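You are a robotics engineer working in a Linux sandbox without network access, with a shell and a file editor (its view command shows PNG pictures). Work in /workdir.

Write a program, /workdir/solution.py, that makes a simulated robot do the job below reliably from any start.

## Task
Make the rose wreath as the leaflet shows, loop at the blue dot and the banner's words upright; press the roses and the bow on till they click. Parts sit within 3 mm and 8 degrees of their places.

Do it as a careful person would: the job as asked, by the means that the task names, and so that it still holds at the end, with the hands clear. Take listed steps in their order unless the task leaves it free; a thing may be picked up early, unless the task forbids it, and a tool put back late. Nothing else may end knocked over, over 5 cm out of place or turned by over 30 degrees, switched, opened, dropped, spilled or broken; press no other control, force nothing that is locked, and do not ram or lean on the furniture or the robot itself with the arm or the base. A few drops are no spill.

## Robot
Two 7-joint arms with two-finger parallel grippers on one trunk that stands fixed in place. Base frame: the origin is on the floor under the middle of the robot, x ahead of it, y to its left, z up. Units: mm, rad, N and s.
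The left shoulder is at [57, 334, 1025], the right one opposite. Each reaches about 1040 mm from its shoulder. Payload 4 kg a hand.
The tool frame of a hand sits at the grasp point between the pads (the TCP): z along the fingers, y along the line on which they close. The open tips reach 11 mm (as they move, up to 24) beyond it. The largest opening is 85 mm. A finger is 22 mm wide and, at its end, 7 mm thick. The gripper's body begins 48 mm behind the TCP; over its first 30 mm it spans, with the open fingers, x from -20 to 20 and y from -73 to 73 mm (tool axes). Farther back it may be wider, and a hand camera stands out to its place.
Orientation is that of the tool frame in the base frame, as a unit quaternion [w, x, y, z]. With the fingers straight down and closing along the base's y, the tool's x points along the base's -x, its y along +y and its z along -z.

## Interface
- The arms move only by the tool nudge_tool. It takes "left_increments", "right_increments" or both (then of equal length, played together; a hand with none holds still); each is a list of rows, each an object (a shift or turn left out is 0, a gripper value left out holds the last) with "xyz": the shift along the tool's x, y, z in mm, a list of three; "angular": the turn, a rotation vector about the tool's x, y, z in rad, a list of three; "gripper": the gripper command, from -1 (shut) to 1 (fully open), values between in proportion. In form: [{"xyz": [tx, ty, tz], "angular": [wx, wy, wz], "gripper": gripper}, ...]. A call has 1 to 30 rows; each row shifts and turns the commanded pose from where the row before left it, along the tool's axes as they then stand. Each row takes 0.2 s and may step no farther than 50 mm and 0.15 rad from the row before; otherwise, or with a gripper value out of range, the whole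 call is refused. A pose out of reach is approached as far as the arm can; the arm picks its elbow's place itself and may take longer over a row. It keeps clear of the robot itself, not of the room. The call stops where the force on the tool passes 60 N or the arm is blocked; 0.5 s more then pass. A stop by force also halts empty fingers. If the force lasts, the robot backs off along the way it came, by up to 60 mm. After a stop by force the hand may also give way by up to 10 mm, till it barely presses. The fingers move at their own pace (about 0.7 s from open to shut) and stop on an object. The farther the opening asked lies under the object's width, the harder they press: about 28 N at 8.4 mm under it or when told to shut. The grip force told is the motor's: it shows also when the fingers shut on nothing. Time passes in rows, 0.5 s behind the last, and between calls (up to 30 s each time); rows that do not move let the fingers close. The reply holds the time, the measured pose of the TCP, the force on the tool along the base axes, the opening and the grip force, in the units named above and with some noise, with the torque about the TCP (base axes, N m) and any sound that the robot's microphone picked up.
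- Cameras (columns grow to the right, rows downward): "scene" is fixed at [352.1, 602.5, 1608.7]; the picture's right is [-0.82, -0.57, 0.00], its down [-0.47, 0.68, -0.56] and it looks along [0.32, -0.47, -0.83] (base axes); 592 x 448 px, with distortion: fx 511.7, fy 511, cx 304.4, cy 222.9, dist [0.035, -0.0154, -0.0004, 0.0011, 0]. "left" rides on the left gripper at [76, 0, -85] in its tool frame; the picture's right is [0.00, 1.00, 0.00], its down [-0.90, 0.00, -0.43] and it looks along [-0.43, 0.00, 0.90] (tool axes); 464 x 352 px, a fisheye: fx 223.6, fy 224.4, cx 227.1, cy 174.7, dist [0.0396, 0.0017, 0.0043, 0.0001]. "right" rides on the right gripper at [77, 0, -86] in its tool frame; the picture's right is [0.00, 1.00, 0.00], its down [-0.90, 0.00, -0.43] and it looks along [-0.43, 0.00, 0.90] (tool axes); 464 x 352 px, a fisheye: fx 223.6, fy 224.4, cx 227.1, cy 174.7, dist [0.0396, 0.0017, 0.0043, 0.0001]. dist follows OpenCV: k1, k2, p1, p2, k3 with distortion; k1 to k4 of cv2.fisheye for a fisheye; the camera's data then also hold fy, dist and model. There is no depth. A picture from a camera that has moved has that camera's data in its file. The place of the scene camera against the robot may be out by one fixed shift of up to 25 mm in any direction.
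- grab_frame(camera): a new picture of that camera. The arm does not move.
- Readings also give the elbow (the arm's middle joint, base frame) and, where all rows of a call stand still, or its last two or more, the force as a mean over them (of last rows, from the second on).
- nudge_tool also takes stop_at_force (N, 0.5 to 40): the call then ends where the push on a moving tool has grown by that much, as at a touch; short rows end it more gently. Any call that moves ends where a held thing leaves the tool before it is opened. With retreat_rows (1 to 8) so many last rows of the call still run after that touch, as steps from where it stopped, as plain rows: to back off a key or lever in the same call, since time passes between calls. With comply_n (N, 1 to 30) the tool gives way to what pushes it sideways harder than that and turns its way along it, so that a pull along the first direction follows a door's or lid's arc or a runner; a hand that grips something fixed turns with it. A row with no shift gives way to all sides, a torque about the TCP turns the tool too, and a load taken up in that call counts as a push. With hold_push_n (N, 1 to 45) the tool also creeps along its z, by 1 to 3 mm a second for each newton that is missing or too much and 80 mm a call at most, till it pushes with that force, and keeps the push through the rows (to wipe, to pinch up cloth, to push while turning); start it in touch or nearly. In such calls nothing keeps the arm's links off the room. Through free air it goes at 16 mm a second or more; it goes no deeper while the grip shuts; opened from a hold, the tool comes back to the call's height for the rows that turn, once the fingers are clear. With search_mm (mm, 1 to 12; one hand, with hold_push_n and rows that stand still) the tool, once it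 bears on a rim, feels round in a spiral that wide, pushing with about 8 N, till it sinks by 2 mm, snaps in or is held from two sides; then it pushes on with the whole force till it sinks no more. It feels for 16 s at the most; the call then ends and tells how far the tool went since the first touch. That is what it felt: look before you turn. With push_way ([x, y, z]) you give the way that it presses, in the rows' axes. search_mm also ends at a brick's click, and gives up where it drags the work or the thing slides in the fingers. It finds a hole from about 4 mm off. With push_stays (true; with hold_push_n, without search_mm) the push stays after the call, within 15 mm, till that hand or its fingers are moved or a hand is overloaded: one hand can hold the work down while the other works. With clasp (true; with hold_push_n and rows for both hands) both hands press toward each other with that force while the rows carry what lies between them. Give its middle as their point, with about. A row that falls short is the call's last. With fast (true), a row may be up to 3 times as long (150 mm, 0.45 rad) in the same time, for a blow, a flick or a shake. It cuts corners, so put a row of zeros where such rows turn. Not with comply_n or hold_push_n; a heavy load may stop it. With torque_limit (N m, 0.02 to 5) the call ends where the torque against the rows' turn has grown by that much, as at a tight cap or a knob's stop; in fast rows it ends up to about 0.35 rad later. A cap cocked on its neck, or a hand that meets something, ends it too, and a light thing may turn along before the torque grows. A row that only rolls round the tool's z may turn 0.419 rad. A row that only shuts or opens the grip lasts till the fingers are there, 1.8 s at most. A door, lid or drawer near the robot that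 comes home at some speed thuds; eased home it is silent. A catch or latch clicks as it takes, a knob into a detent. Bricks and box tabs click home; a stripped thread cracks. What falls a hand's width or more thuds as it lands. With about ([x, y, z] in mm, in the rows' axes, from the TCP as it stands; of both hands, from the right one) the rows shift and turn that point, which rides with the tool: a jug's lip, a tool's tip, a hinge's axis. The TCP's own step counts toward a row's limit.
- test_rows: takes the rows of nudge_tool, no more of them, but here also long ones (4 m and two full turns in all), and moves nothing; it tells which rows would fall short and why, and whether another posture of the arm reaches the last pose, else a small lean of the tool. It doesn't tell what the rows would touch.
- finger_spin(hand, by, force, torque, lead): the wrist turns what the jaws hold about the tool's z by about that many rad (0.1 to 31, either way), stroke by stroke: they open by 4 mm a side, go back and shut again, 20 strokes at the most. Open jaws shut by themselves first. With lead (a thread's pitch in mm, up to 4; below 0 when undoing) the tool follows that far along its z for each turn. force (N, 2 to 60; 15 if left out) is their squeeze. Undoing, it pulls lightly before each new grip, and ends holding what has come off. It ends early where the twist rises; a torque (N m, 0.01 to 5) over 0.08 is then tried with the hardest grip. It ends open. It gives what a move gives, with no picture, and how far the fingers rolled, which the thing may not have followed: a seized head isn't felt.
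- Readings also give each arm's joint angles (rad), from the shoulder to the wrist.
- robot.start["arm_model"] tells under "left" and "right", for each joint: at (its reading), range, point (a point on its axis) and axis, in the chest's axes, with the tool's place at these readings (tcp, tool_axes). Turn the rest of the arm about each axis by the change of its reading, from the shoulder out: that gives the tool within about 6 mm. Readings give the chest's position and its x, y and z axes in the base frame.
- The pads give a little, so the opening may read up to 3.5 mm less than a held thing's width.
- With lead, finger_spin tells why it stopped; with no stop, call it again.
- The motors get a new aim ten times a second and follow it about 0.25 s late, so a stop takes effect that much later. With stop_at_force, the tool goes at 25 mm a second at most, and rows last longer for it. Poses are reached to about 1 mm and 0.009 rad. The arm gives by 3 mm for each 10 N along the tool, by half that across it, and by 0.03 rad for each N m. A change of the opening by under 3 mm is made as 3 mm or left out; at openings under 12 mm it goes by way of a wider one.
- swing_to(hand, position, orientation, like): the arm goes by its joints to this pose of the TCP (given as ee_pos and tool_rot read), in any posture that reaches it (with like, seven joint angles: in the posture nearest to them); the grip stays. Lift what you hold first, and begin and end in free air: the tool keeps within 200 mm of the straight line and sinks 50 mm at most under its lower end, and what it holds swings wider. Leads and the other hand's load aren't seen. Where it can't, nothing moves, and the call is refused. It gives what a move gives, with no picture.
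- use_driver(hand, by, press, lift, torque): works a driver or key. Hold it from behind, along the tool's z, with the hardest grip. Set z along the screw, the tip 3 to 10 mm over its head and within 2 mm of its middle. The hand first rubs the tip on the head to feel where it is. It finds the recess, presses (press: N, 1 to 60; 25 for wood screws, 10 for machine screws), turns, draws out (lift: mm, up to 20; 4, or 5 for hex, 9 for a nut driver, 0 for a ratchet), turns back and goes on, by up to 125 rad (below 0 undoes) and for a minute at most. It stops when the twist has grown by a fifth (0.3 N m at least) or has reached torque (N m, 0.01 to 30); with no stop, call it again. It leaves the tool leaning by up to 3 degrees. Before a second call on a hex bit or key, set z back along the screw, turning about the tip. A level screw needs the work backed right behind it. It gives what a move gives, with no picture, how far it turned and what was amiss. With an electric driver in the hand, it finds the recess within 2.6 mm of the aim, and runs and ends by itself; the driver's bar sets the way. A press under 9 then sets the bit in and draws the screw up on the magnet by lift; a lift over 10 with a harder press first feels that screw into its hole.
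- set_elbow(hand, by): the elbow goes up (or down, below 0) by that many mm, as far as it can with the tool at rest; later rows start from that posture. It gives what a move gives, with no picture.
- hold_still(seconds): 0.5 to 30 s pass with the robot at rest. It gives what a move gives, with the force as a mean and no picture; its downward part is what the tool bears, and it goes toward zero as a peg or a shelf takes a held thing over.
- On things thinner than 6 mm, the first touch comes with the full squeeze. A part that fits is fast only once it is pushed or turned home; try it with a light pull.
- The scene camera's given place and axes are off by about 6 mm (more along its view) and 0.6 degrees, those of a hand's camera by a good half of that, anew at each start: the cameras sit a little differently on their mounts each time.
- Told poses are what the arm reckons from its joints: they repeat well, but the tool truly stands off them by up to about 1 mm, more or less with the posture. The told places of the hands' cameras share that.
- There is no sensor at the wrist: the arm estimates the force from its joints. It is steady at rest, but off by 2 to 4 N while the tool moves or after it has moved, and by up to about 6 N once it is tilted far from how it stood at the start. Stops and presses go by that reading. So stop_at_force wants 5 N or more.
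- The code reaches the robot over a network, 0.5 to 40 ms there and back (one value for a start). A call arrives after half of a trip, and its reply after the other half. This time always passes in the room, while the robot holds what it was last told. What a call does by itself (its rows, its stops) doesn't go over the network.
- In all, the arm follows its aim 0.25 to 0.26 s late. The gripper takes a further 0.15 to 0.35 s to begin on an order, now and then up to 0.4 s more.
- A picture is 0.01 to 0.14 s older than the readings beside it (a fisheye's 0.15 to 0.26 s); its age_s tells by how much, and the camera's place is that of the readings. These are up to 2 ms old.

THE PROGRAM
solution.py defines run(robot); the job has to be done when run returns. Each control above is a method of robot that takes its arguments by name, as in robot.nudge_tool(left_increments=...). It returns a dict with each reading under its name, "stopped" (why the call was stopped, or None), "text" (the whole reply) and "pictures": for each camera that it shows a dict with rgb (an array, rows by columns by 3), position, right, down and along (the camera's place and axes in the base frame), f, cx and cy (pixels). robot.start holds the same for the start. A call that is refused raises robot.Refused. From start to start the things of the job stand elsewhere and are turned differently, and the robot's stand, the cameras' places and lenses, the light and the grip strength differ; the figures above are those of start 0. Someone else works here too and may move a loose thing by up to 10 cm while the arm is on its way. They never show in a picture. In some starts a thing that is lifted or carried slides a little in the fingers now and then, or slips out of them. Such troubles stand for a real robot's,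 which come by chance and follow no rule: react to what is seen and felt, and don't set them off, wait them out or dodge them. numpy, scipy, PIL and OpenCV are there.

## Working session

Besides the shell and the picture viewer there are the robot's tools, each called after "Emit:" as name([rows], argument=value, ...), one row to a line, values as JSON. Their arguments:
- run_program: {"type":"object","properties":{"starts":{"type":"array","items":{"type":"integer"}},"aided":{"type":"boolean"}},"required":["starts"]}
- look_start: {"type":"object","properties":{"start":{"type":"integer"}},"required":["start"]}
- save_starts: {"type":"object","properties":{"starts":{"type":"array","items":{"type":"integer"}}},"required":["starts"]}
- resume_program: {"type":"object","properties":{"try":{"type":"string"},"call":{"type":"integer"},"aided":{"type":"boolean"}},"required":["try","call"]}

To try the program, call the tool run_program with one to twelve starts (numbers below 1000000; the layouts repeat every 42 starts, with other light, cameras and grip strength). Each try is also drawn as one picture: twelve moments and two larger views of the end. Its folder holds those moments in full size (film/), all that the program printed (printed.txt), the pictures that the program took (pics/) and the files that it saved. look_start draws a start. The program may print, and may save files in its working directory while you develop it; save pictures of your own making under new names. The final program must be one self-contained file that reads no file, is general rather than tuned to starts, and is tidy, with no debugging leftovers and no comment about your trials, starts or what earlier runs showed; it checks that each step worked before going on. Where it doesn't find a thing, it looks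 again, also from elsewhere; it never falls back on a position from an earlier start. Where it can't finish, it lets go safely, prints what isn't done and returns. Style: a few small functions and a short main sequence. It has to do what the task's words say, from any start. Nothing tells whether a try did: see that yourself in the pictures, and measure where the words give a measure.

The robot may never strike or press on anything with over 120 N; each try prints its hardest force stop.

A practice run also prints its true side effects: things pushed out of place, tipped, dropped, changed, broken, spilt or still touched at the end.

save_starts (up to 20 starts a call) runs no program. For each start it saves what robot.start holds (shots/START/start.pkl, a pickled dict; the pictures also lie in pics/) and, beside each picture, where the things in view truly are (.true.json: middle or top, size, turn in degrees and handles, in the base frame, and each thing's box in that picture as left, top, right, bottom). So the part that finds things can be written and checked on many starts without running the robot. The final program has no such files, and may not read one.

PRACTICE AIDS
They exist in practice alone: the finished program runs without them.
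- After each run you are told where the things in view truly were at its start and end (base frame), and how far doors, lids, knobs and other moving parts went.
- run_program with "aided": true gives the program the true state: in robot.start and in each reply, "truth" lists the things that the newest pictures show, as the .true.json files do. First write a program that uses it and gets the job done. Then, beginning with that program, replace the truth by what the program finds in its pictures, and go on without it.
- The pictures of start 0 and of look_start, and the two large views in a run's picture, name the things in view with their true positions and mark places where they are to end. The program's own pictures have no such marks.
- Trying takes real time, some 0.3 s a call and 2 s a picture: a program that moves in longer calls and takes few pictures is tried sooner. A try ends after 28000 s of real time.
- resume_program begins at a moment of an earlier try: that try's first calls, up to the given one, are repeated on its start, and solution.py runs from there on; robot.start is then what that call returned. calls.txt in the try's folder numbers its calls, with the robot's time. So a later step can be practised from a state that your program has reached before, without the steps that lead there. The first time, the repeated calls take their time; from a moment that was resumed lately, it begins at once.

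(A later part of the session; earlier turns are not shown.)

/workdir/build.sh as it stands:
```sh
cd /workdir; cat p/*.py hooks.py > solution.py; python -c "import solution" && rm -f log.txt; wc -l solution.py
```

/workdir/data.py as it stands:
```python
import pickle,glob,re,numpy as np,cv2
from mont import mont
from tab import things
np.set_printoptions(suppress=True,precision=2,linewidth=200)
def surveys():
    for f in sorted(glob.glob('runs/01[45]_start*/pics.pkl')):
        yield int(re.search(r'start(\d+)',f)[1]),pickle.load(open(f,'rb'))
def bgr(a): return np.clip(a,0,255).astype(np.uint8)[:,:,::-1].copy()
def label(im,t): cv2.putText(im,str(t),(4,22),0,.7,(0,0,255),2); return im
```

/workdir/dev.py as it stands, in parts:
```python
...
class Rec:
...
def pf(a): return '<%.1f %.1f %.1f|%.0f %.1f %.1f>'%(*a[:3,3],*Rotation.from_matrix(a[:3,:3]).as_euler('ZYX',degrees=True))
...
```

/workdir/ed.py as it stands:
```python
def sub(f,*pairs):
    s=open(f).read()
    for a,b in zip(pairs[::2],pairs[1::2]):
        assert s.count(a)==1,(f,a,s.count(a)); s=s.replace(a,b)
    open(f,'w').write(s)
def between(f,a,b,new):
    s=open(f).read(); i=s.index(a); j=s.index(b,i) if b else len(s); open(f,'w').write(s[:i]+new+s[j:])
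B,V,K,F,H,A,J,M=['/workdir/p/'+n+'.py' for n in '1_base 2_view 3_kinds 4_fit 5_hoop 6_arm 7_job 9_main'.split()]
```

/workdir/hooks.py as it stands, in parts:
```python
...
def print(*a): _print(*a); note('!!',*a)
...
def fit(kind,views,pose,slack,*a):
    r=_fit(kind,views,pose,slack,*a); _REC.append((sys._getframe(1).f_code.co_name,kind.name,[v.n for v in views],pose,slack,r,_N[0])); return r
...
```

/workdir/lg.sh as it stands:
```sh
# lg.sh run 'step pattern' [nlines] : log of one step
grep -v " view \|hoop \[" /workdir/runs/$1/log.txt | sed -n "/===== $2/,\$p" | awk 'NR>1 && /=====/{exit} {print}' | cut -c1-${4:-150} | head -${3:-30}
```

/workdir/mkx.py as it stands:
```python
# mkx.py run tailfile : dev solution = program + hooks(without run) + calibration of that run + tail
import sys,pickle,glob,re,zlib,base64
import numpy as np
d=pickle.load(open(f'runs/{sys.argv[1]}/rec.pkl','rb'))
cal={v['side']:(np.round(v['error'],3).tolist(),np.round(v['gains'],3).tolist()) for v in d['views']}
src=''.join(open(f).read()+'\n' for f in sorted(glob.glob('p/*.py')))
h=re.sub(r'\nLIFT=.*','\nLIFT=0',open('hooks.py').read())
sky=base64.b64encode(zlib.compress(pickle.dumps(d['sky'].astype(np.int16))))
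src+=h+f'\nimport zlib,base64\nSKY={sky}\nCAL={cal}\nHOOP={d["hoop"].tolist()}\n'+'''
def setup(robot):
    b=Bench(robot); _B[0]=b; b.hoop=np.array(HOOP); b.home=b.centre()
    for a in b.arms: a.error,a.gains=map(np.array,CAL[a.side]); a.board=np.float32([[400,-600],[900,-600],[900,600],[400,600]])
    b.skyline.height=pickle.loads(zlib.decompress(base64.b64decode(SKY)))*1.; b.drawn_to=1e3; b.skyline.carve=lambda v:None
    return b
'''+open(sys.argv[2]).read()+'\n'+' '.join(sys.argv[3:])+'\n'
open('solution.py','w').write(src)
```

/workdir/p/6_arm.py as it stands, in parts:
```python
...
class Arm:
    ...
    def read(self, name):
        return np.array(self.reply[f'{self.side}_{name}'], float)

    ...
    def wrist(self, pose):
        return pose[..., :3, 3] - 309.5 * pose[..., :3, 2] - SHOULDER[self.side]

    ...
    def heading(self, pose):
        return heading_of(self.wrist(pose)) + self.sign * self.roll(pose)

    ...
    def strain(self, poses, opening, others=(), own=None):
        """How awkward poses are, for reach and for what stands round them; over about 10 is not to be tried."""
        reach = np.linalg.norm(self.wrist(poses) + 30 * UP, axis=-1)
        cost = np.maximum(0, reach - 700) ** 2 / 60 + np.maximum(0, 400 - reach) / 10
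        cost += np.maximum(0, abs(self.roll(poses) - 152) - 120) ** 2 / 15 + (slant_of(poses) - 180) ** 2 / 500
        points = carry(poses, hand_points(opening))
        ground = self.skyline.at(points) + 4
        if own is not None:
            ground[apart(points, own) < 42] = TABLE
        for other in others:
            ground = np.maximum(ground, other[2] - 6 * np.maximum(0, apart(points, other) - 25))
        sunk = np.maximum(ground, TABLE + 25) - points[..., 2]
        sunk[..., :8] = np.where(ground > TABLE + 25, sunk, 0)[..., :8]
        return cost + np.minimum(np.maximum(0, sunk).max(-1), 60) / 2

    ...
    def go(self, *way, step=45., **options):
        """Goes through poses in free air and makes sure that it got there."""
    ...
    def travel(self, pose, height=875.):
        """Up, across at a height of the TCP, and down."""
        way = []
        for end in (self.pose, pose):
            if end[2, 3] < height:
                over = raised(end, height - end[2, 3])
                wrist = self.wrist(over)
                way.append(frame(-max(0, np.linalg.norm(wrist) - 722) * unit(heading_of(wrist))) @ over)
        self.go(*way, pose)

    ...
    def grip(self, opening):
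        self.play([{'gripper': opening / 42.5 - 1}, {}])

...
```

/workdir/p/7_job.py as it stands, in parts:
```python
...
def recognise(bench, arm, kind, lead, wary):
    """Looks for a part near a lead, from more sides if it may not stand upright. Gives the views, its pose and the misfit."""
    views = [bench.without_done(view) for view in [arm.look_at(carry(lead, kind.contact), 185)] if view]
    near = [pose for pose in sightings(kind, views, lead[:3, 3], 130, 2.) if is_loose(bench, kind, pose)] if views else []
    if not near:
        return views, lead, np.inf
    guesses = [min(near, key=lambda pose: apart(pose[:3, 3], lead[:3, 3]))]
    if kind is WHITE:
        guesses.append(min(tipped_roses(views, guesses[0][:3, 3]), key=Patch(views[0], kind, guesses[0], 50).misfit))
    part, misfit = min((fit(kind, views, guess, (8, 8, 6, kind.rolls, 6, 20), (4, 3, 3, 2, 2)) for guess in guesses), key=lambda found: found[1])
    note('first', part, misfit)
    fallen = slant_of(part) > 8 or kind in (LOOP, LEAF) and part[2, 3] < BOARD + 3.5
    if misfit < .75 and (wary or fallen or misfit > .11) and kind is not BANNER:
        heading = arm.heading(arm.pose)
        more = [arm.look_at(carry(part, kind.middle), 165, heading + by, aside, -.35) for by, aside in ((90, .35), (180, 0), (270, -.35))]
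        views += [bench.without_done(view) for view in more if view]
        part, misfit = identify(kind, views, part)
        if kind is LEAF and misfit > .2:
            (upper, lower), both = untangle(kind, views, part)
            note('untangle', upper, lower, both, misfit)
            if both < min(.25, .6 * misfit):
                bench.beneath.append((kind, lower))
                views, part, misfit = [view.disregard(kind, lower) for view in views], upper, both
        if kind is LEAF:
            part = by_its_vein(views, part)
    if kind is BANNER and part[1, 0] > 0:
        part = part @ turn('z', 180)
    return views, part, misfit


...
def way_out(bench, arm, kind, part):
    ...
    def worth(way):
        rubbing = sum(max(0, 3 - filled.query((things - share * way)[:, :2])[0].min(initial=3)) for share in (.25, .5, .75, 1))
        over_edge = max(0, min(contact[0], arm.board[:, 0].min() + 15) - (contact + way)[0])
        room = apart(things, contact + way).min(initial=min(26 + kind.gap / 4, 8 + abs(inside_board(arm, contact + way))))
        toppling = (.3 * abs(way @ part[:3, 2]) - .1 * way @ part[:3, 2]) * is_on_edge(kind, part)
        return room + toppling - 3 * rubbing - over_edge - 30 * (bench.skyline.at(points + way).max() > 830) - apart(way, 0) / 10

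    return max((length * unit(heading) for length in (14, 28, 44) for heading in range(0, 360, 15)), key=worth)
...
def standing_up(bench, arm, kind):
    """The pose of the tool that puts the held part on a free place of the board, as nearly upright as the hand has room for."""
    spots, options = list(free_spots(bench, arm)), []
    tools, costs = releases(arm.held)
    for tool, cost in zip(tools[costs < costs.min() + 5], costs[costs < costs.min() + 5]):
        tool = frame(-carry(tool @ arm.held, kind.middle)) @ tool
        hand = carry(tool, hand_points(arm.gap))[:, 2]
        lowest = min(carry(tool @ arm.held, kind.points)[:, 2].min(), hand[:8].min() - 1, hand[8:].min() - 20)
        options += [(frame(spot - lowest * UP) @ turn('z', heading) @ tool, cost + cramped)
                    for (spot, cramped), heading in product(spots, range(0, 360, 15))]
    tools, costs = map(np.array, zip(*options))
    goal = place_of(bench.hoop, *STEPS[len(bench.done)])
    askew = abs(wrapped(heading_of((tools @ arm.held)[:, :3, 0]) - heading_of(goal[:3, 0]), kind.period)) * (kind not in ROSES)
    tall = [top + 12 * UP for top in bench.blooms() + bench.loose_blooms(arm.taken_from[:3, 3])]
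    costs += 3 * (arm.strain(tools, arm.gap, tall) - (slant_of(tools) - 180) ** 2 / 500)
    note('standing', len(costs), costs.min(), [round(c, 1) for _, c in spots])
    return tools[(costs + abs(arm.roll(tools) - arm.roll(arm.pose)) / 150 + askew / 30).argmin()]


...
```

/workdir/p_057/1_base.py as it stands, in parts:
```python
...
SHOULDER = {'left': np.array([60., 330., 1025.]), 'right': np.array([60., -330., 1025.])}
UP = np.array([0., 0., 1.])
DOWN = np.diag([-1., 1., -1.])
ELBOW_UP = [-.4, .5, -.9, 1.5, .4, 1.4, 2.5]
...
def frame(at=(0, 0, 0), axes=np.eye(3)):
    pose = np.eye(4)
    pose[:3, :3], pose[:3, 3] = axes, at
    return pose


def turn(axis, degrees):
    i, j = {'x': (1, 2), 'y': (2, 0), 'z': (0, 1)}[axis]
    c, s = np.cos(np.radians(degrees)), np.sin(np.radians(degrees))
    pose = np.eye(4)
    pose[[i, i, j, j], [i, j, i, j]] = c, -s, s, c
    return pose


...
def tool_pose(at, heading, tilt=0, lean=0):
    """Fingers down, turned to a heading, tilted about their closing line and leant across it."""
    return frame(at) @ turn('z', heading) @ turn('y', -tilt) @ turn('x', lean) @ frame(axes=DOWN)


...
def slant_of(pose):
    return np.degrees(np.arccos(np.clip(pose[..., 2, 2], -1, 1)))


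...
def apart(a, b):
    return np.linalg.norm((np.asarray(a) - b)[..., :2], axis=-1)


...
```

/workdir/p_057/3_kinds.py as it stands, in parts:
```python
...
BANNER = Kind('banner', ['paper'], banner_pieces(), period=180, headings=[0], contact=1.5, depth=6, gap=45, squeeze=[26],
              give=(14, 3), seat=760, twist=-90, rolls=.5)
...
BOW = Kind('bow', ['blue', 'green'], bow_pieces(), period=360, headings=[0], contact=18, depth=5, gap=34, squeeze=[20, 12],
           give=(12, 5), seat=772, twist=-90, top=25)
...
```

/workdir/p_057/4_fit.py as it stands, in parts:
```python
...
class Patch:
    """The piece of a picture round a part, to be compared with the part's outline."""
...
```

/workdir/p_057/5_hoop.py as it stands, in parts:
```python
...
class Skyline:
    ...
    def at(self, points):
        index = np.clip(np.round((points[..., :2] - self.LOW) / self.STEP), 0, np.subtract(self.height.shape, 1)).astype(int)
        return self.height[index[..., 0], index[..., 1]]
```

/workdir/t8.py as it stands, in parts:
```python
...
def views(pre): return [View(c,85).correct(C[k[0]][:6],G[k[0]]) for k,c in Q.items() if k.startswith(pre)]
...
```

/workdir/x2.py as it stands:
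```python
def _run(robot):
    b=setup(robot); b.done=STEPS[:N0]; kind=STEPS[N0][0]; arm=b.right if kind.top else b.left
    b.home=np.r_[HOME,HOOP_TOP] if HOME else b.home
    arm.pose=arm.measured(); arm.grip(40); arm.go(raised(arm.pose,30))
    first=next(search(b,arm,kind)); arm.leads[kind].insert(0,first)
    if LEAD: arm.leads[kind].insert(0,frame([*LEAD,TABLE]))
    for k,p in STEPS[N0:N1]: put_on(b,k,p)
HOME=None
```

View /workdir/runs/059_start239/film.png

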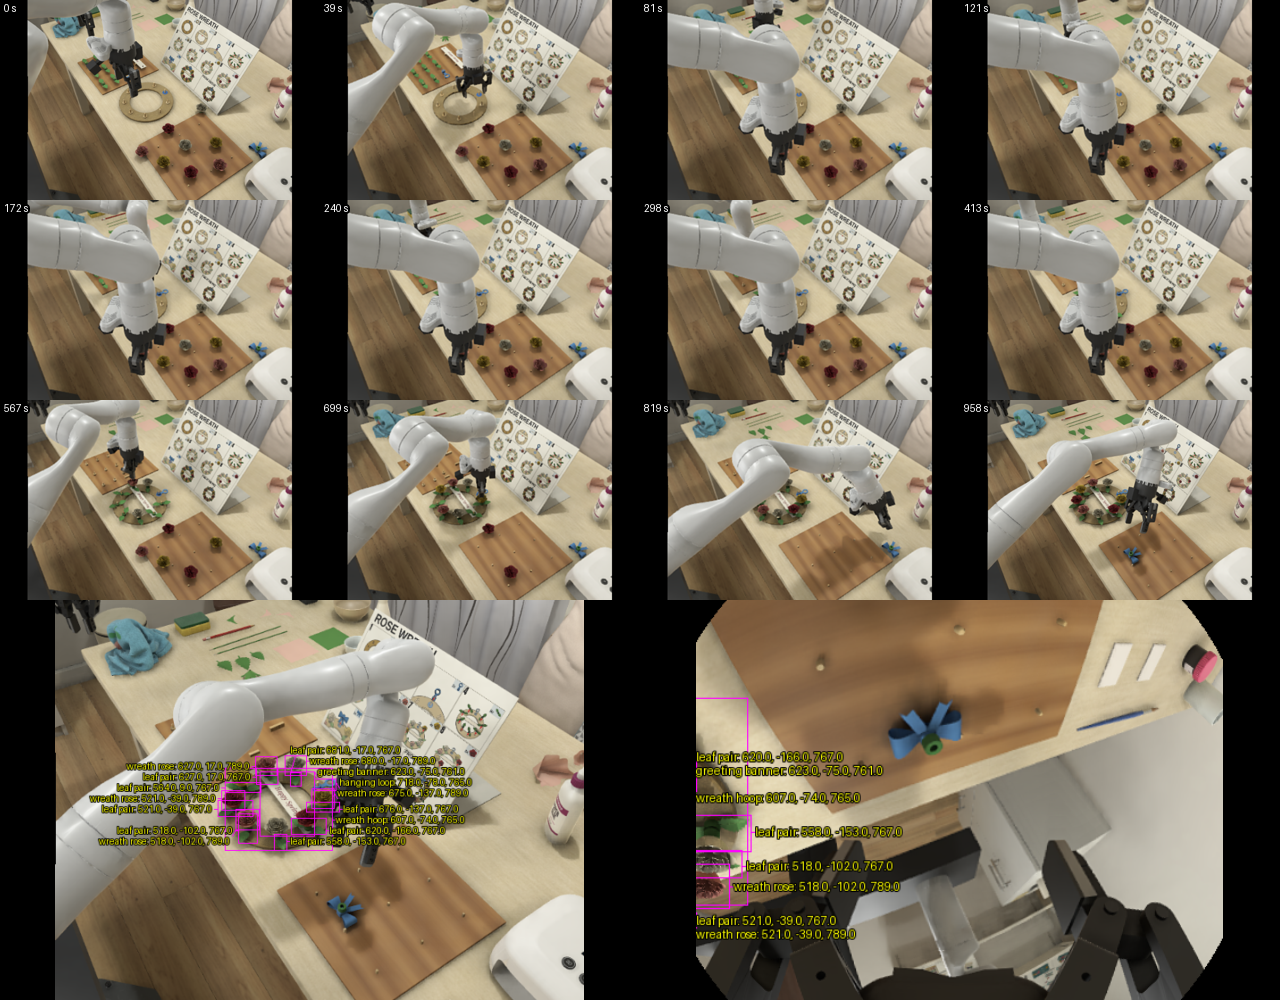

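```bash
cd /workdir; grep -A0 "^c6[45]" runs/059_start239/log.txt | cut -c1-420; tail -15 runs/059_start239/calls.txt | cut -c1-200; python - <<'E'
import pickle,glob
f=sorted(glob.glob('shots/*/start.pkl'))[0]
d=pickle.load(open(f,'rb'))
for j in d['arm_model']['right']['joints'] if 'joints' in d['arm_model']['right'] else d['arm_model']['right'].items(): print(j)
print({k:v for k,v in d['arm_model']['right'].items() if k!='joints'})
E
```

```text
c641 pinch 60.50 60.80 0.10
c643 pinch 59.90 60.50 1.30
c644 gripped 59.90 7.50
c645 standing 24720 32.35 [np.float64(0.0), np.float64(0.0), np.float64(0.0), np.float64(0.0), np.float64(0.0), np.float64(0.6), np.float64(0.9), np.float64(1.9), np.float64(1.9), np.float64(2.6)]
c645 set down <585.6 -354.7 789.1|-90.2 -24.1 126.6> [-187.4 -21.1 34.1]
c649    event None None OOR right hand out of reach, approached as far as the arm can: row 7 (row 7: joint 6 at its end (1 is at the shoulder); short by 6.0 mm and 0.0 rad)[-0.632, 0.246, -0.379, 1.754, 0.096, 1.159, 2.585][0.183, 1.367, 0.314, 0.351, 0.035, 2.054, -0.138]
c649 !! Peg 0: the right arm did not get to [ 615. -332.  863.].
c651    event None None OOR right hand out of reach, approached as far as the arm can: row 4 (row 4: joint 6 at its end (1 is at the shoulder); short by 7.0 mm and 0.0 rad)[-0.632, 0.246, -0.379, 1.754, 0.096, 1.159, 2.585][0.204, 1.321, 0.405, 0.4, -0.035, 2.044, -0.11]
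c653    event None None OOR right hand out of reach, approached as far as the arm can: row 1 (row 1: joint 6 at its end (1 is at the shoulder); short by 8.0 mm and 0.0 rad)[-0.632, 0.246, -0.379, 1.754, 0.096, 1.159, 2.585][0.208, 1.286, 0.407, 0.417, -0.026, 2.058, -0.098]
c653 !! Peg 0: the right arm did not get to [579. -75. 960.].
c654 !! Stopped: 1.0023529411764707 is not a number from -1 to 1.
c654 !! Not done: bow on peg 0
c656    event None None OOR right hand out of reach, approached as far as the arm can: row 1 (row 1: joint 6 at its end (1 is at the shoulder); short by 9.0 mm and 0.017 rad)[-0.632, 0.246, -0.379, 1.754, 0.096, 1.159, 2.585][0.229, 1.237, 0.463, 0.473, -0.058, 2.042, -0.07]
c656 end t 958.00
641 934.9 s nudge_tool
642 936.3 s nudge_tool
643 937.7 s nudge_tool
644 939.0 s nudge_tool
645 940.9 s nudge_tool
646 945.5 s nudge_tool
647 948.1 s nudge_tool
648 949.6 s nudge_tool
649 951.7 s nudge_tool
650 952.6 s nudge_tool
651 954.0 s nudge_tool
652 955.3 s nudge_tool
653 956.1 s nudge_tool
654 957.3 s nudge_tool
655 958.0 s nudge_tool
('at', [0.24888, 0.43389, -0.48136, 1.41633, 0.20228, 1.33971, 2.40419])
('range', [[-3.05433, 3.05433], [-2.19911, 2.19911], [-3.05433, 3.05433], [0.03491, 2.53073], [-3.05433, 3.05433], [-2.04204, 2.04204], [-3.05433, 3.05433]])
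('point', [[60.0, -330.0, -128.4], [61.3, -335.2, 0.0], [148.6, -319.6, 190.9], [230.3, -293.0, 383.0], [376.5, -151.7, 336.7], [452.6, -82.2, 312.5], [452.7, -82.1, 145.0]])
('axis', [[0.0, 0.0, 1.0], [-0.2462, 0.9692, 0.0], [-0.4074, -0.1035, -0.9074], [-0.6255, 0.7556, 0.1946], [-0.7202, -0.655, 0.2285], [-0.673, 0.7396, -0.0011], [-0.0011, 0.0004, 1.0]])
('slides', [False, False, False, False, False, False, False])
('tcp', [452.9, -82.2, 2.9])
('tool_axes', [[-1.0, -0.001, -0.0011], [-0.001, 1.0, -0.0004], [0.0011, -0.0004, -1.0]])
{'at': [0.24888, 0.43389, -0.48136, 1.41633, 0.20228, 1.33971, 2.40419], 'range': [[-3.05433, 3.05433], [-2.19911, 2.19911], [-3.05433, 3.05433], [0.03491, 2.53073], [-3.05433, 3.05433], [-2.04204, 2.04204], [-3.05433, 3.05433]], 'point': [[60.0, -330.0, -128.4], [61.3, -335.2, 0.0], [148.6, -319.6, 190.9], [230.3, -293.0, 383.0], [376.5, -151.7, 336.7], [452.6, -82.2, 312.5], [452.7, -82.1, 145.0]], 'axis': [[0.0, 0.0, 1.0], [-0.2462, 0.9692, 0.0], [-0.4074, -0.1035, -0.9074], [-0.6255, 0.7556, 0.1946], [-0.7202, -0.655, 0.2285], [-0.673, 0.7396, -0.0011], [-0.0011, 0.0004, 1.0]], 'slides': [False, False, False, False, False, False, False], 'tcp': [452.9, -82.2, 2.9], 'tool_axes': [[-1.0, -0.001, -0.0011], [-0.001, 1.0, -0.0004], [0.0011, -0.0004, -1.0]]}
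```

```bash
cd /workdir; sh lg.sh 059_start210 'bow 0' 70 170 | grep -v pinch; sh lg.sh 059_start244 'bow 0' 70 170| grep -v pinch
```

```text
c580 ===== bow 0 t 797.70
c583 first <757.9 -330.3 756.3|116.8 1.5 -0.4> 0.04
c583 plan bow <757.9 -330.3 756.3|116.8 1.5 -0.4> 0.04 True 9.83 0.00 34 [-243.2 -13.4 -6.8]
c586 plan bow <757.9 -330.1 756.0|117.4 0.0 0.0> 0.05 True 8.42 0.00 34 [-242.6 -13.3 -6.9]
c600 gripped 16.70 11.70
c602    event stopped in row 5 (right hand): the held thing left the tool; the commanded pose is now the measured one None 
c602 !! Peg 0: the right arm was stopped: stopped in row 5 (right hand): the held thing left the tool; the commanded pose is now the measured one.
c610 check <0.7 5.8 1.5|0.8 -1.0 -0.7> 0.93
c610 peg [0.0 0.0 0.0] 0.48 [-7.9 -0.4 9.3]
c613 first <747.0 -303.9 756.9|138.5 1.7 -0.7> 0.04
c619 tries (0.057, 1) (0.058, 0) (0.059, 0) (0.531, 45) (0.932, 172)
c619 plan bow <746.9 -304.1 756.7|138.8 -1.3 -0.2> 0.06 True 8.83 0.00 34 [-221.2 -9.9 -11.3]
c621 plan bow <747.0 -304.1 756.1|138.8 0.0 -0.0> 0.06 True 8.49 0.00 34 [-221.2 -9.9 -11.3]
c639 gripped 17.60 5.90
c642 in hand <-5.9 0.1 0.7|-1.0 -2.9 -1.0> 0.04
c642 peg [0.8 0.0 0.0] 0.56 [-0.5 -0.3 9.5]
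c645 probe 0 [0.0 0.0 0.0] 2.20 [1.3 -0.9 4.1] 4.90
c648 probe 1 [-0.0 1.5 0.1] 2.37 [0.7 -0.4 3.7] 4.10
c653 probe 2 [1.2 0.8 0.4] 1.70 [-0.1 -1.1 3.4] 4.00
c658 probe 3 [1.2 -0.7 0.4] 2.09 [1.3 -1.7 4.2] 1.00
c658 !! Peg 0: the bow has left the fingers.
c665 check <6.0 -5.9 1.5|-17.8 0.3 0.1> 0.28
c665 peg [-8.8 -1.8 0.0] 0.08 [-7.7 1.7 9.3]
c668 first <712.4 63.0 766.9|-100.1 9.0 5.6> 0.11
c674 tries (0.072, 36) (0.073, 36) (0.074, 36) (0.075, 35) (0.077, 35) (0.174, 27) (0.253, 25) (0.318, 24)
c674 plan bow <710.7 66.1 778.2|-87.4 27.9 24.6> 0.07 True 15.99 1.93 34 [-91.5 37.6 -24.4]
c676 plan bow <711.0 66.0 778.0|-87.7 27.6 24.2> 0.08 True 15.48 1.89 34 [-91.7 37.2 -24.2]
c694 gripped 16.40 13.90
c697 in hand <-1.1 -0.5 0.5|0.2 4.8 -0.7> 0.04
c697 peg [0.5 0.2 0.0] 0.55 [-0.7 0.2 9.5]
c700 probe 0 [0.0 0.0 0.0] 5.00 [-0.1 -1.0 6.4] 13.60
c704 probe 1 [-0.0 1.5 0.1] 5.10 [1.9 -0.5 6.6] 13.60
c709 probe 2 [1.3 0.7 0.2] 5.50 [1.3 0.9 5.1] 14.10
c712 probe 3 [1.3 -0.8 0.1] -0.26 [2.6 1.5 -0.7] 13.30
c713 seated 2.14 [1.5 0.4 2.0]
c714 in hand <0.3 -0.0 0.4|-0.1 -0.9 -0.1> 0.06
c714 on peg <-1.5 -0.7 4.1|-0.2 1.4 4.1>
c717 check <-0.4 -0.2 1.5|-3.1 -0.3 -0.1> 0.05
c720    event None snap 
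c720 press 7 1.52 [-3.8 -3.5 11.6] True
c723 end t 1024.30
c606 ===== bow 0 t 847.30
c609 first <864.6 -298.6 749.7|-115.3 3.1 -15.5> 0.40
c615 tries (0.116, 27) (0.551, 24) (0.553, 23) (0.568, 26) (0.594, 30) (0.596, 28) (0.627, 91) (0.666, 33)
c615 plan bow <858.0 -296.3 755.5|-155.1 -25.1 -12.3> 0.12 False 11.83 0.00 34 [-163.9 6.9 -17.8]
c617 plan bow <859.5 -297.1 753.9|-154.6 -24.7 -12.7> 0.13 False 11.52 0.00 34 [-163.7 7.4 -17.9]
c638 gripped 15.60 17.40
c639 standing 28560 3.84 [np.float64(1.5), np.float64(1.5), np.float64(2.6), np.float64(3.2), np.float64(4.8), np.float64(4.8), np.float64(4.9), np.float64(5.9), np.float
c639 set down <651.8 -239.8 756.1|-90.0 1.1 -0.0> [-90.0 46.0 -0.0]
c641    event stopped in row 9 (right hand): the force on the tool changed by as much as was asked; the commanded pose now lies on the row's line, as far along as the too
c646 first <651.8 -236.6 757.0|-88.0 -1.0 1.5> 0.04
c653 tries (0.049, 2) (0.05, 1) (0.051, 1) (0.051, 2) (0.052, 1) (0.052, 2) (0.053, 0) (0.053, 1)
c653 plan bow <651.9 -236.1 756.6|-88.0 2.1 0.5> 0.05 True 4.24 0.00 34 [-88.0 15.0 0.5]
c655 plan bow <651.7 -236.4 756.0|-88.0 0.0 0.0> 0.06 True 3.62 0.00 34 [-88.0 15.0 0.5]
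c673 gripped 16.00 16.40
c676 in hand <-4.1 -0.4 0.2|0.3 1.9 -1.4> 0.03
c676 peg [1.0 -0.0 0.0] 0.53 [-0.2 -0.2 9.5]
c681 probe 0 [0.0 0.0 0.0] -0.96 [-0.7 -1.3 -1.1] 16.10
c682 seated 0.44 [-0.8 -2.0 1.4]
c683 in hand <-0.2 0.0 0.6|-0.0 0.3 0.2> 0.05
c683 on peg <0.3 0.0 2.5|-0.1 0.1 0.3>
c686 check <0.1 -0.0 1.5|-6.3 -0.2 -0.0> 0.05
c686 !! Peg 0: the bow does not sit right.
c693 check <0.4 0.0 1.5|-6.4 -0.3 -0.0> 0.05
c696 first <712.9 -8.1 769.9|-95.4 -2.0 0.6> 0.07
c703 tries (0.055, 0) (0.056, 0) (0.056, 1) (0.057, 1) (0.058, 1) (0.059, 1) (0.06, 2) (0.781, 54)
c703 plan bow <713.2 -7.3 773.5|-95.7 0.6 -0.5> 0.05 True 4.79 0.00 34 [-95.7 14.9 -1.5]
c705 plan bow <713.3 -7.6 773.8|-95.7 0.0 0.0> 0.06 True 3.89 0.00 34 [-95.7 14.9 -1.5]
c719 gripped 16.00 6.60
c722 in hand <-0.1 -0.5 0.5|-0.3 -0.4 -1.2> 0.04
c722 peg [0.8 0.0 0.0] 0.53 [-0.1 -0.0 9.5]
c725 probe 0 [0.0 0.0 0.0] -0.50 [1.0 0.0 -0.6] 7.80
c726 seated 1.20 [1.7 0.7 3.0]
c727 in hand <0.3 0.2 0.3|-0.2 -1.0 0.6> 0.04
c727 on peg <0.3 0.7 3.0|-0.2 -1.1 0.7>
c730 check <0.2 -0.0 1.5|-1.4 -0.2 -0.0> 0.04
c733    event None snap 
c733 press 7 1.25 [-2.3 -1.5 10.1] True
c736 end t 1063.00
```

```bash
cd /workdir; python - <<'E'
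from ed import *
sub(A,"""        reach = np.linalg.norm(self.wrist(poses) + 30 * UP, axis=-1)
        cost = np.maximum(0, reach - 700) ** 2 / 60 + np.maximum(0, 400 - reach) / 10
""","""        wrist = self.wrist(poses) + 30 * UP
        reach = np.linalg.norm(wrist, axis=-1)
        droop = np.arccos(np.clip((reach ** 2 + FOREARM ** 2 - UPPER_ARM ** 2) / (2 * reach * FOREARM), -1, 1))
        bend = np.degrees(np.arccos((wrist * poses[..., :3, 2]).sum(-1) / reach) - droop)
        cost = np.maximum(0, reach - 700) ** 2 / 60 + np.maximum(0, 400 - reach) / 10 + np.maximum(0, bend - 104) ** 2 / 10
""",
"pose[..., :3, 3] - 309.5 * pose[..., :3, 2]","pose[..., :3, 3] - HAND * pose[..., :3, 2]",
'''        """Up, across at a height of the TCP, and down."""
''','''        """Up, across at a height of the TCP, and down. A wrist that is bent nearly to its stop is eased first."""
        if self.read('joint angles')[5] > 1.9:
            self.go(tool_pose(self.pose[:3, 3] + 30 * UP, self.heading(self.pose)))
''',
"{'gripper': opening / 42.5 - 1}","{'gripper': float(np.clip(opening / 42.5 - 1, -1, 1))}")
sub(B,"UP = np.array([0., 0., 1.])\n","UPPER_ARM, FOREARM, HAND = 421., 314., 309.5\nUP = np.array([0., 0., 1.])\n")
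sub(J,"""    costs += 3 * (arm.strain(tools, arm.gap, tall) - (slant_of(tools) - 180) ** 2 / 500)
""","""    costs += 3 * arm.strain(tools, arm.gap, tall) + arm.strain(tools @ frame(-60 * UP), arm.gap) - (slant_of(tools) - 180) ** 2 / 125
""",
"""        return room + toppling - 3 * rubbing - over_edge - 30 * (bench.skyline.at(points + way).max() > 830) - apart(way, 0) / 10
""","""        remote = max(0, apart(contact + way, SHOULDER[arm.side]) - 700) / 6 + 30 * (bench.skyline.at(points + way).max() > 830)
        return room + toppling - 3 * rubbing - over_edge - remote - apart(way, 0) / 10
""")
E
grep -n "^c55[0-9]" runs/059_start239/log.txt | head -12 | cut -c1-150; python mkx.py 059_start239 x2.py 'N0,N1,LEAD,HOME=18,19,None,(636,-77)'
```

```text
448:c550 seated -0.20 [-0.8 -1.4 -0.6]
449:c551    view 145 right [618.8 -166.2 807.0] [-22.6 0.1 -0.3]
450:c551 drift 0.00 0.56
451:c551 on peg <-0.2 0.7 1.2|134.9 -0.1 -0.1>
452:c554    view 146 right [618.3 -166.7 843.4] [-22.6 0.1 -0.3]
453:c554 check <-0.5 -0.2 1.5|-8.2 0.3 -0.4> 0.03
454:c557 press 7 -0.10 [-3.5 0.3 8.7] False
455:c558    event None snap 
456:c558 press 10 -1.50 [-3.0 1.3 12.1] True
457:c559 ===== bow 0 t 778.50
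```

Emit:
resume_program(try="059_start239", call=559)

```text
start 239: the program ran to its end; ended at 1234 s after 258 calls; force stops 0; side effects: none; picture: runs/060_start239/film.png
truly, at the start (base frame, mm): wreath hoop middle [636.0, -77.0, 765.0], turned -94.0 degrees; greeting banner middle [732.0, 209.0, 769.0], turned -88.0 degrees; hanging loop middle [641.0, 117.0, 769.0], turned -178.0 degrees; leaf pair middle [520.0, 295.0, 768.0], turned -88.0 degrees; leaf pair middle [522.0, 203.0, 768.0], turned -88.0 degrees; leaf pair middle [525.0, 111.0, 768.0], turned -88.0 degrees; leaf pair middle [578.0, 297.0, 768.0], turned -88.0 degrees; leaf pair middle [580.0, 205.0, 768.0], turned -88.0 degrees; leaf pair middle [583.0, 113.0, 768.0], turned -88.0 degrees; leaf pair middle [636.0, 298.0, 768.0], turned -88.0 degrees; leaf pair middle [638.0, 206.0, 768.0], turned -88.0 degrees; wreath rose middle [627.0, -364.0, 774.0], turned 125.0 degrees; wreath rose middle [487.0, -298.0, 768.0], turned 47.0 degrees; wreath rose middle [725.0, -416.0, 774.0], turned 103.0 degrees; wreath rose middle [578.0, -459.0, 774.0], turned 11.0 degrees; wreath rose middle [675.0, -491.0, 774.0], turned -79.0 degrees
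truly, at the end (base frame, mm): wreath hoop middle [607.0, -75.0, 765.0], turned -93.0 degrees; greeting banner middle [624.0, -76.0, 761.0], turned -93.0 degrees; hanging loop middle [719.0, -79.0, 765.0], turned -92.0 degrees; leaf pair middle [676.0, -137.0, 767.0], turned -22.0 degrees; leaf pair middle [620.0, -167.0, 767.0], turned -62.0 degrees; leaf pair middle [518.0, -102.0, 767.0], turned -142.0 degrees; leaf pair middle [628.0, 16.0, 767.0], turned -83.0 degrees; leaf pair middle [565.0, 8.0, 767.0], turned -42.0 degrees; leaf pair middle [558.0, -153.0, 767.0], turned -102.0 degrees; leaf pair middle [521.0, -39.0, 767.0], turned 178.0 degrees; leaf pair middle [682.0, -18.0, 767.0], turned -122.0 degrees; wreath rose middle [681.0, -18.0, 789.0], turned 158.0 degrees; wreath rose middle [518.0, -102.0, 789.0], turned 67.0 degrees; wreath rose middle [676.0, -138.0, 789.0], turned 122.0 degrees; wreath rose middle [521.0, -39.0, 789.0], turned -14.0 degrees; wreath rose middle [628.0, 16.0, 789.0], turned -42.0 degrees
Peg 0: the bow could not be taken the right way round.
```

```bash
cd /workdir; grep -v "view\|pinch\|hoop\|tries\|first\|standing" runs/060_start239/log.txt | cut -c1-170
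```

```text
c11 ===== bow 0 t 790.30
c20 plan bow <836.8 -513.3 776.8|-89.1 2.4 175.2> 0.17 False 76.93 0.00 74 [-179.4 2.6 -15.2]
c20 drag [-11.4 42.5 0.0] <839.5 -501.6 802.1|127.4 30.0 180.0>
c24 dragged <835.8 -465.7 776.0|127.3 29.8 -179.9> [-2.1 -0.4 -0.6]
c28 poor <833.6 -512.0 755.1|105.9 -2.7 -2.9> 0.85
c46 plan bow <842.7 -524.1 776.0|-72.3 1.2 177.4> 0.18 False 84.22 0.00 74 [-162.6 9.4 -25.7]
c46 drag [-22.0 38.1 0.0] <845.3 -509.8 801.0|127.4 30.0 180.0>
c50 dragged <831.3 -481.1 788.4|127.1 31.0 179.7> [-0.7 -3.2 9.7]
c60 plan bow <825.7 -499.9 776.2|-72.1 2.4 176.1> 0.12 False 76.80 0.00 74 [-162.4 7.1 -14.6]
c60 drag [-7.0 -12.1 0.0] <833.3 -494.0 801.8|127.6 25.0 180.0>
c64 dragged <827.1 -509.0 800.8|127.4 25.1 179.6> [-1.5 1.9 4.8]
c68 poor <808.5 -502.5 751.8|109.7 -6.0 -3.3> 0.83
c86 plan bow <818.3 -515.8 775.0|-71.9 1.4 177.1> 0.16 False 85.28 11.63 74 [-162.1 6.6 -15.8]
c86 drag [0.0 44.0 0.0] <826.0 -507.6 800.2|112.6 30.0 180.0>
c90 dragged <833.2 -480.5 775.9|112.3 30.7 179.9> [-2.6 -5.4 6.8]
c100 plan bow <788.4 -506.9 781.5|-123.7 1.4 174.8> 0.13 False 63.75 2.60 74 [-34.1 -18.3 -29.7]
c102 plan bow <788.3 -506.7 781.2|-123.4 1.0 176.2> 0.19 False 65.11 1.57 74 [-33.7 -13.6 -22.4]
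c119 gripped 59.90 7.20
c120 set down <569.6 -364.1 788.0|-168.8 6.7 79.0> [-74.1 70.4 10.9]
c134 plan bow <564.7 -309.3 779.3|-141.8 -0.7 179.8> 0.17 False 33.05 0.07 74 [-231.9 7.5 6.9]
c136 plan bow <564.6 -309.4 779.4|-142.0 0.0 179.9> 0.16 False 31.46 0.00 74 [-232.0 15.8 12.4]
c155 gripped 59.90 7.80
c156 set down <586.1 -399.1 786.3|-142.8 -7.8 -88.6> [-226.9 -59.1 -40.8]
c160 !! Peg 0: the bow could not be taken the right way round.
c167 check <-1.1 3.2 1.5|2.2 -0.7 0.7> 0.94
c167 peg [0.5 -0.2 0.0] 0.55 [0.9 -1.3 9.4]
c170 poor <601.1 -419.6 747.1|-141.6 6.3 1.6> 1.13
c180 plan bow <584.5 -399.1 765.8|-143.6 -0.4 -84.9> 0.15 False 7.70 0.00 74 [-233.6 11.8 9.2]
c182 plan bow <584.6 -399.1 765.8|-143.4 0.0 -85.4> 0.17 False 7.68 0.30 74 [-233.4 12.4 9.2]
c201 gripped 59.60 9.70
c202 set down <601.7 -322.6 763.8|-134.9 0.3 0.1> [-225.0 -49.5 -49.5]
c216 plan bow <602.2 -322.7 757.6|-135.1 0.2 -0.0> 0.04 True 0.87 0.00 34 [-135.1 0.0 0.0]
c218 plan bow <602.2 -322.9 756.1|-134.9 -0.0 -0.1> 0.07 True 0.00 0.00 34 [-134.9 0.0 0.0]
c236 gripped 15.70 8.50
c239 in hand <-3.6 0.3 -0.6|1.3 1.7 -0.2> 0.04
c239 peg [0.8 0.0 0.0] 0.60 [0.2 0.3 9.4]
c244 probe 0 [0.0 0.0 0.0] 2.89 [-0.6 -2.3 8.3] 8.90
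c249 probe 1 [0.1 1.5 0.0] -0.20 [-2.8 -0.6 0.7] 8.30
c250 seated 0.80 [-2.3 0.0 1.9]
c251 in hand <2.1 -0.8 0.7|-0.1 3.2 -1.3> 0.06
c251 on peg <2.1 1.2 3.5|-0.1 3.2 -1.5>
c254 check <0.9 0.3 1.5|-1.8 -0.6 -0.2> 0.06
c257    event None snap 
c257 press 7 0.20 [-4.4 -1.9 9.6] True
c258 end t 1233.50
```

```bash
cd /workdir; python - <<'E'
from ed import *
sub(J,"""key=Patch(views[0], kind, guesses[0], 50).misfit))
""","""key=Patch(views[0], kind, guesses[0], 50).misfit))
    if kind is BOW:
        guesses.append(guesses[0] @ frame(22 * UP) @ turn('y', 180))
""")
E
cat > t49.py <<'E'
from dev import *
for run,calls in (('060_start239',None),('059_start239',None),('059_start244',None),('059_start234',None),('059_start247',None)):
    r=Rec(run)
    for f in r.fits:
        if f[1]=='bow' and f[0]=='<genexpr>':
            v=[r.v(i) for i in f[2]]
            p,m=fit(BOW,v,f[3]@frame(22*UP)@turn('y',180),(8,8,6,6,6,20),(4,3,3,2,2))
            print(run,f[6],pf(f[5][0]),round(f[5][1],2),pf(p),round(m,2))
E
python t49.py; sh build.sh
```

```text
060_start239 14 <835.7 -508.8 752.2|89 -1.0 -17.2> 0.62 <835.0 -512.0 778.7|-89 2.7 176.3> 0.07
060_start239 28 <833.6 -512.0 755.1|106 -2.7 -2.9> 0.85 <839.0 -513.5 774.7|-66 7.9 176.8> 0.94
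060_start239 40 <842.3 -518.7 752.0|103 -1.1 -16.0> 0.63 <842.6 -519.4 773.4|-70 4.2 176.3> 0.79
060_start239 54 <822.4 -492.4 753.8|103 -1.9 -14.2> 0.66 <825.4 -493.5 773.0|-67 8.9 170.2> 0.97
060_start239 68 <808.5 -502.5 751.8|110 -6.0 -3.3> 0.83 <810.2 -502.8 773.1|-72 -1.3 179.5> 1.14
060_start239 80 <818.3 -509.9 753.5|104 -1.7 -14.5> 0.65 <816.6 -511.7 774.9|-71 2.8 176.4> 0.63
060_start239 94 <789.4 -507.1 753.6|55 1.5 -17.1> 0.65 <787.6 -506.2 782.7|-123 1.9 175.5> 0.05
060_start239 127 <564.2 -309.1 753.5|39 0.7 3.9> 0.5 <564.1 -309.1 781.8|-142 -0.3 -179.0> 0.09
060_start239 170 <601.1 -419.6 747.1|-142 6.3 1.6> 1.13 <594.4 -412.8 766.8|38 -6.6 163.9> 1.26
060_start239 173 <596.2 -414.9 748.3|-143 0.1 9.3> 0.74 <594.4 -413.8 764.1|36 -5.8 177.4> 1.11
060_start239 209 <602.0 -322.8 756.5|-135 -0.2 0.4> 0.04 <601.7 -323.6 769.7|44 -4.3 -172.3> 0.5
059_start239 562 <835.4 -510.3 750.2|89 1.0 -17.0> 0.62 <834.1 -511.2 778.9|-89 1.7 175.2> 0.07
059_start239 576 <818.0 -492.5 751.6|89 -2.7 -19.4> 0.62 <816.5 -496.5 777.7|-89 3.5 176.6> 0.07
059_start239 590 <818.9 -455.0 751.5|89 -1.6 -15.1> 0.62 <818.7 -457.4 777.1|-89 2.4 176.3> 0.05
059_start239 604 <820.9 -414.9 751.3|88 -0.5 -14.4> 0.61 <820.8 -416.9 777.1|-90 2.3 175.9> 0.05
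059_start239 618 <819.8 -418.1 750.1|81 2.7 -11.9> 0.63 <819.8 -417.9 776.9|-98 0.4 175.2> 0.05
059_start244 609 <864.6 -298.6 749.7|-115 3.1 -15.5> 0.4 <869.9 -302.0 771.8|65 1.1 171.9> 0.63
059_start244 646 <651.8 -236.6 757.0|-88 -1.0 1.5> 0.04 <651.8 -236.0 771.1|92 2.7 179.7> 0.48
059_start244 696 <712.9 -8.1 769.9|-95 -2.0 0.6> 0.07 <713.5 -7.0 784.9|85 2.6 -178.6> 0.6
059_start234 568 <820.7 -458.1 756.9|-13 -2.0 0.3> 0.04 <820.4 -461.1 773.8|168 10.5 178.1> 0.61
059_start234 589 <642.2 -451.1 757.5|-85 0.3 1.0> 0.04 <642.4 -452.3 775.0|96 -11.5 177.2> 0.44
059_start247 662 <742.6 -466.9 757.8|160 0.3 -0.4> 0.03 <742.9 -467.3 773.2|-19 6.1 176.4> 0.45
059_start247 691 <609.5 -410.1 758.1|-134 -0.1 0.2> 0.03 <608.5 -409.5 780.0|47 -4.4 169.9> 0.43
1619 solution.py
```

```bash
cd /workdir; python - <<'E'
from ed import *
sub(J,"""    if kind is BOW:
        guesses.append(guesses[0] @ frame(22 * UP) @ turn('y', 180))
""","",
"    if misfit < .75 and (wary or fallen or misfit > .11) and kind is not BANNER:",
"    if misfit < (1.3 if wary or kind is BOW else .75) and (wary or fallen or misfit > .11) and kind is not BANNER:")
E
sh build.sh
```

```text
1617 solution.py
```

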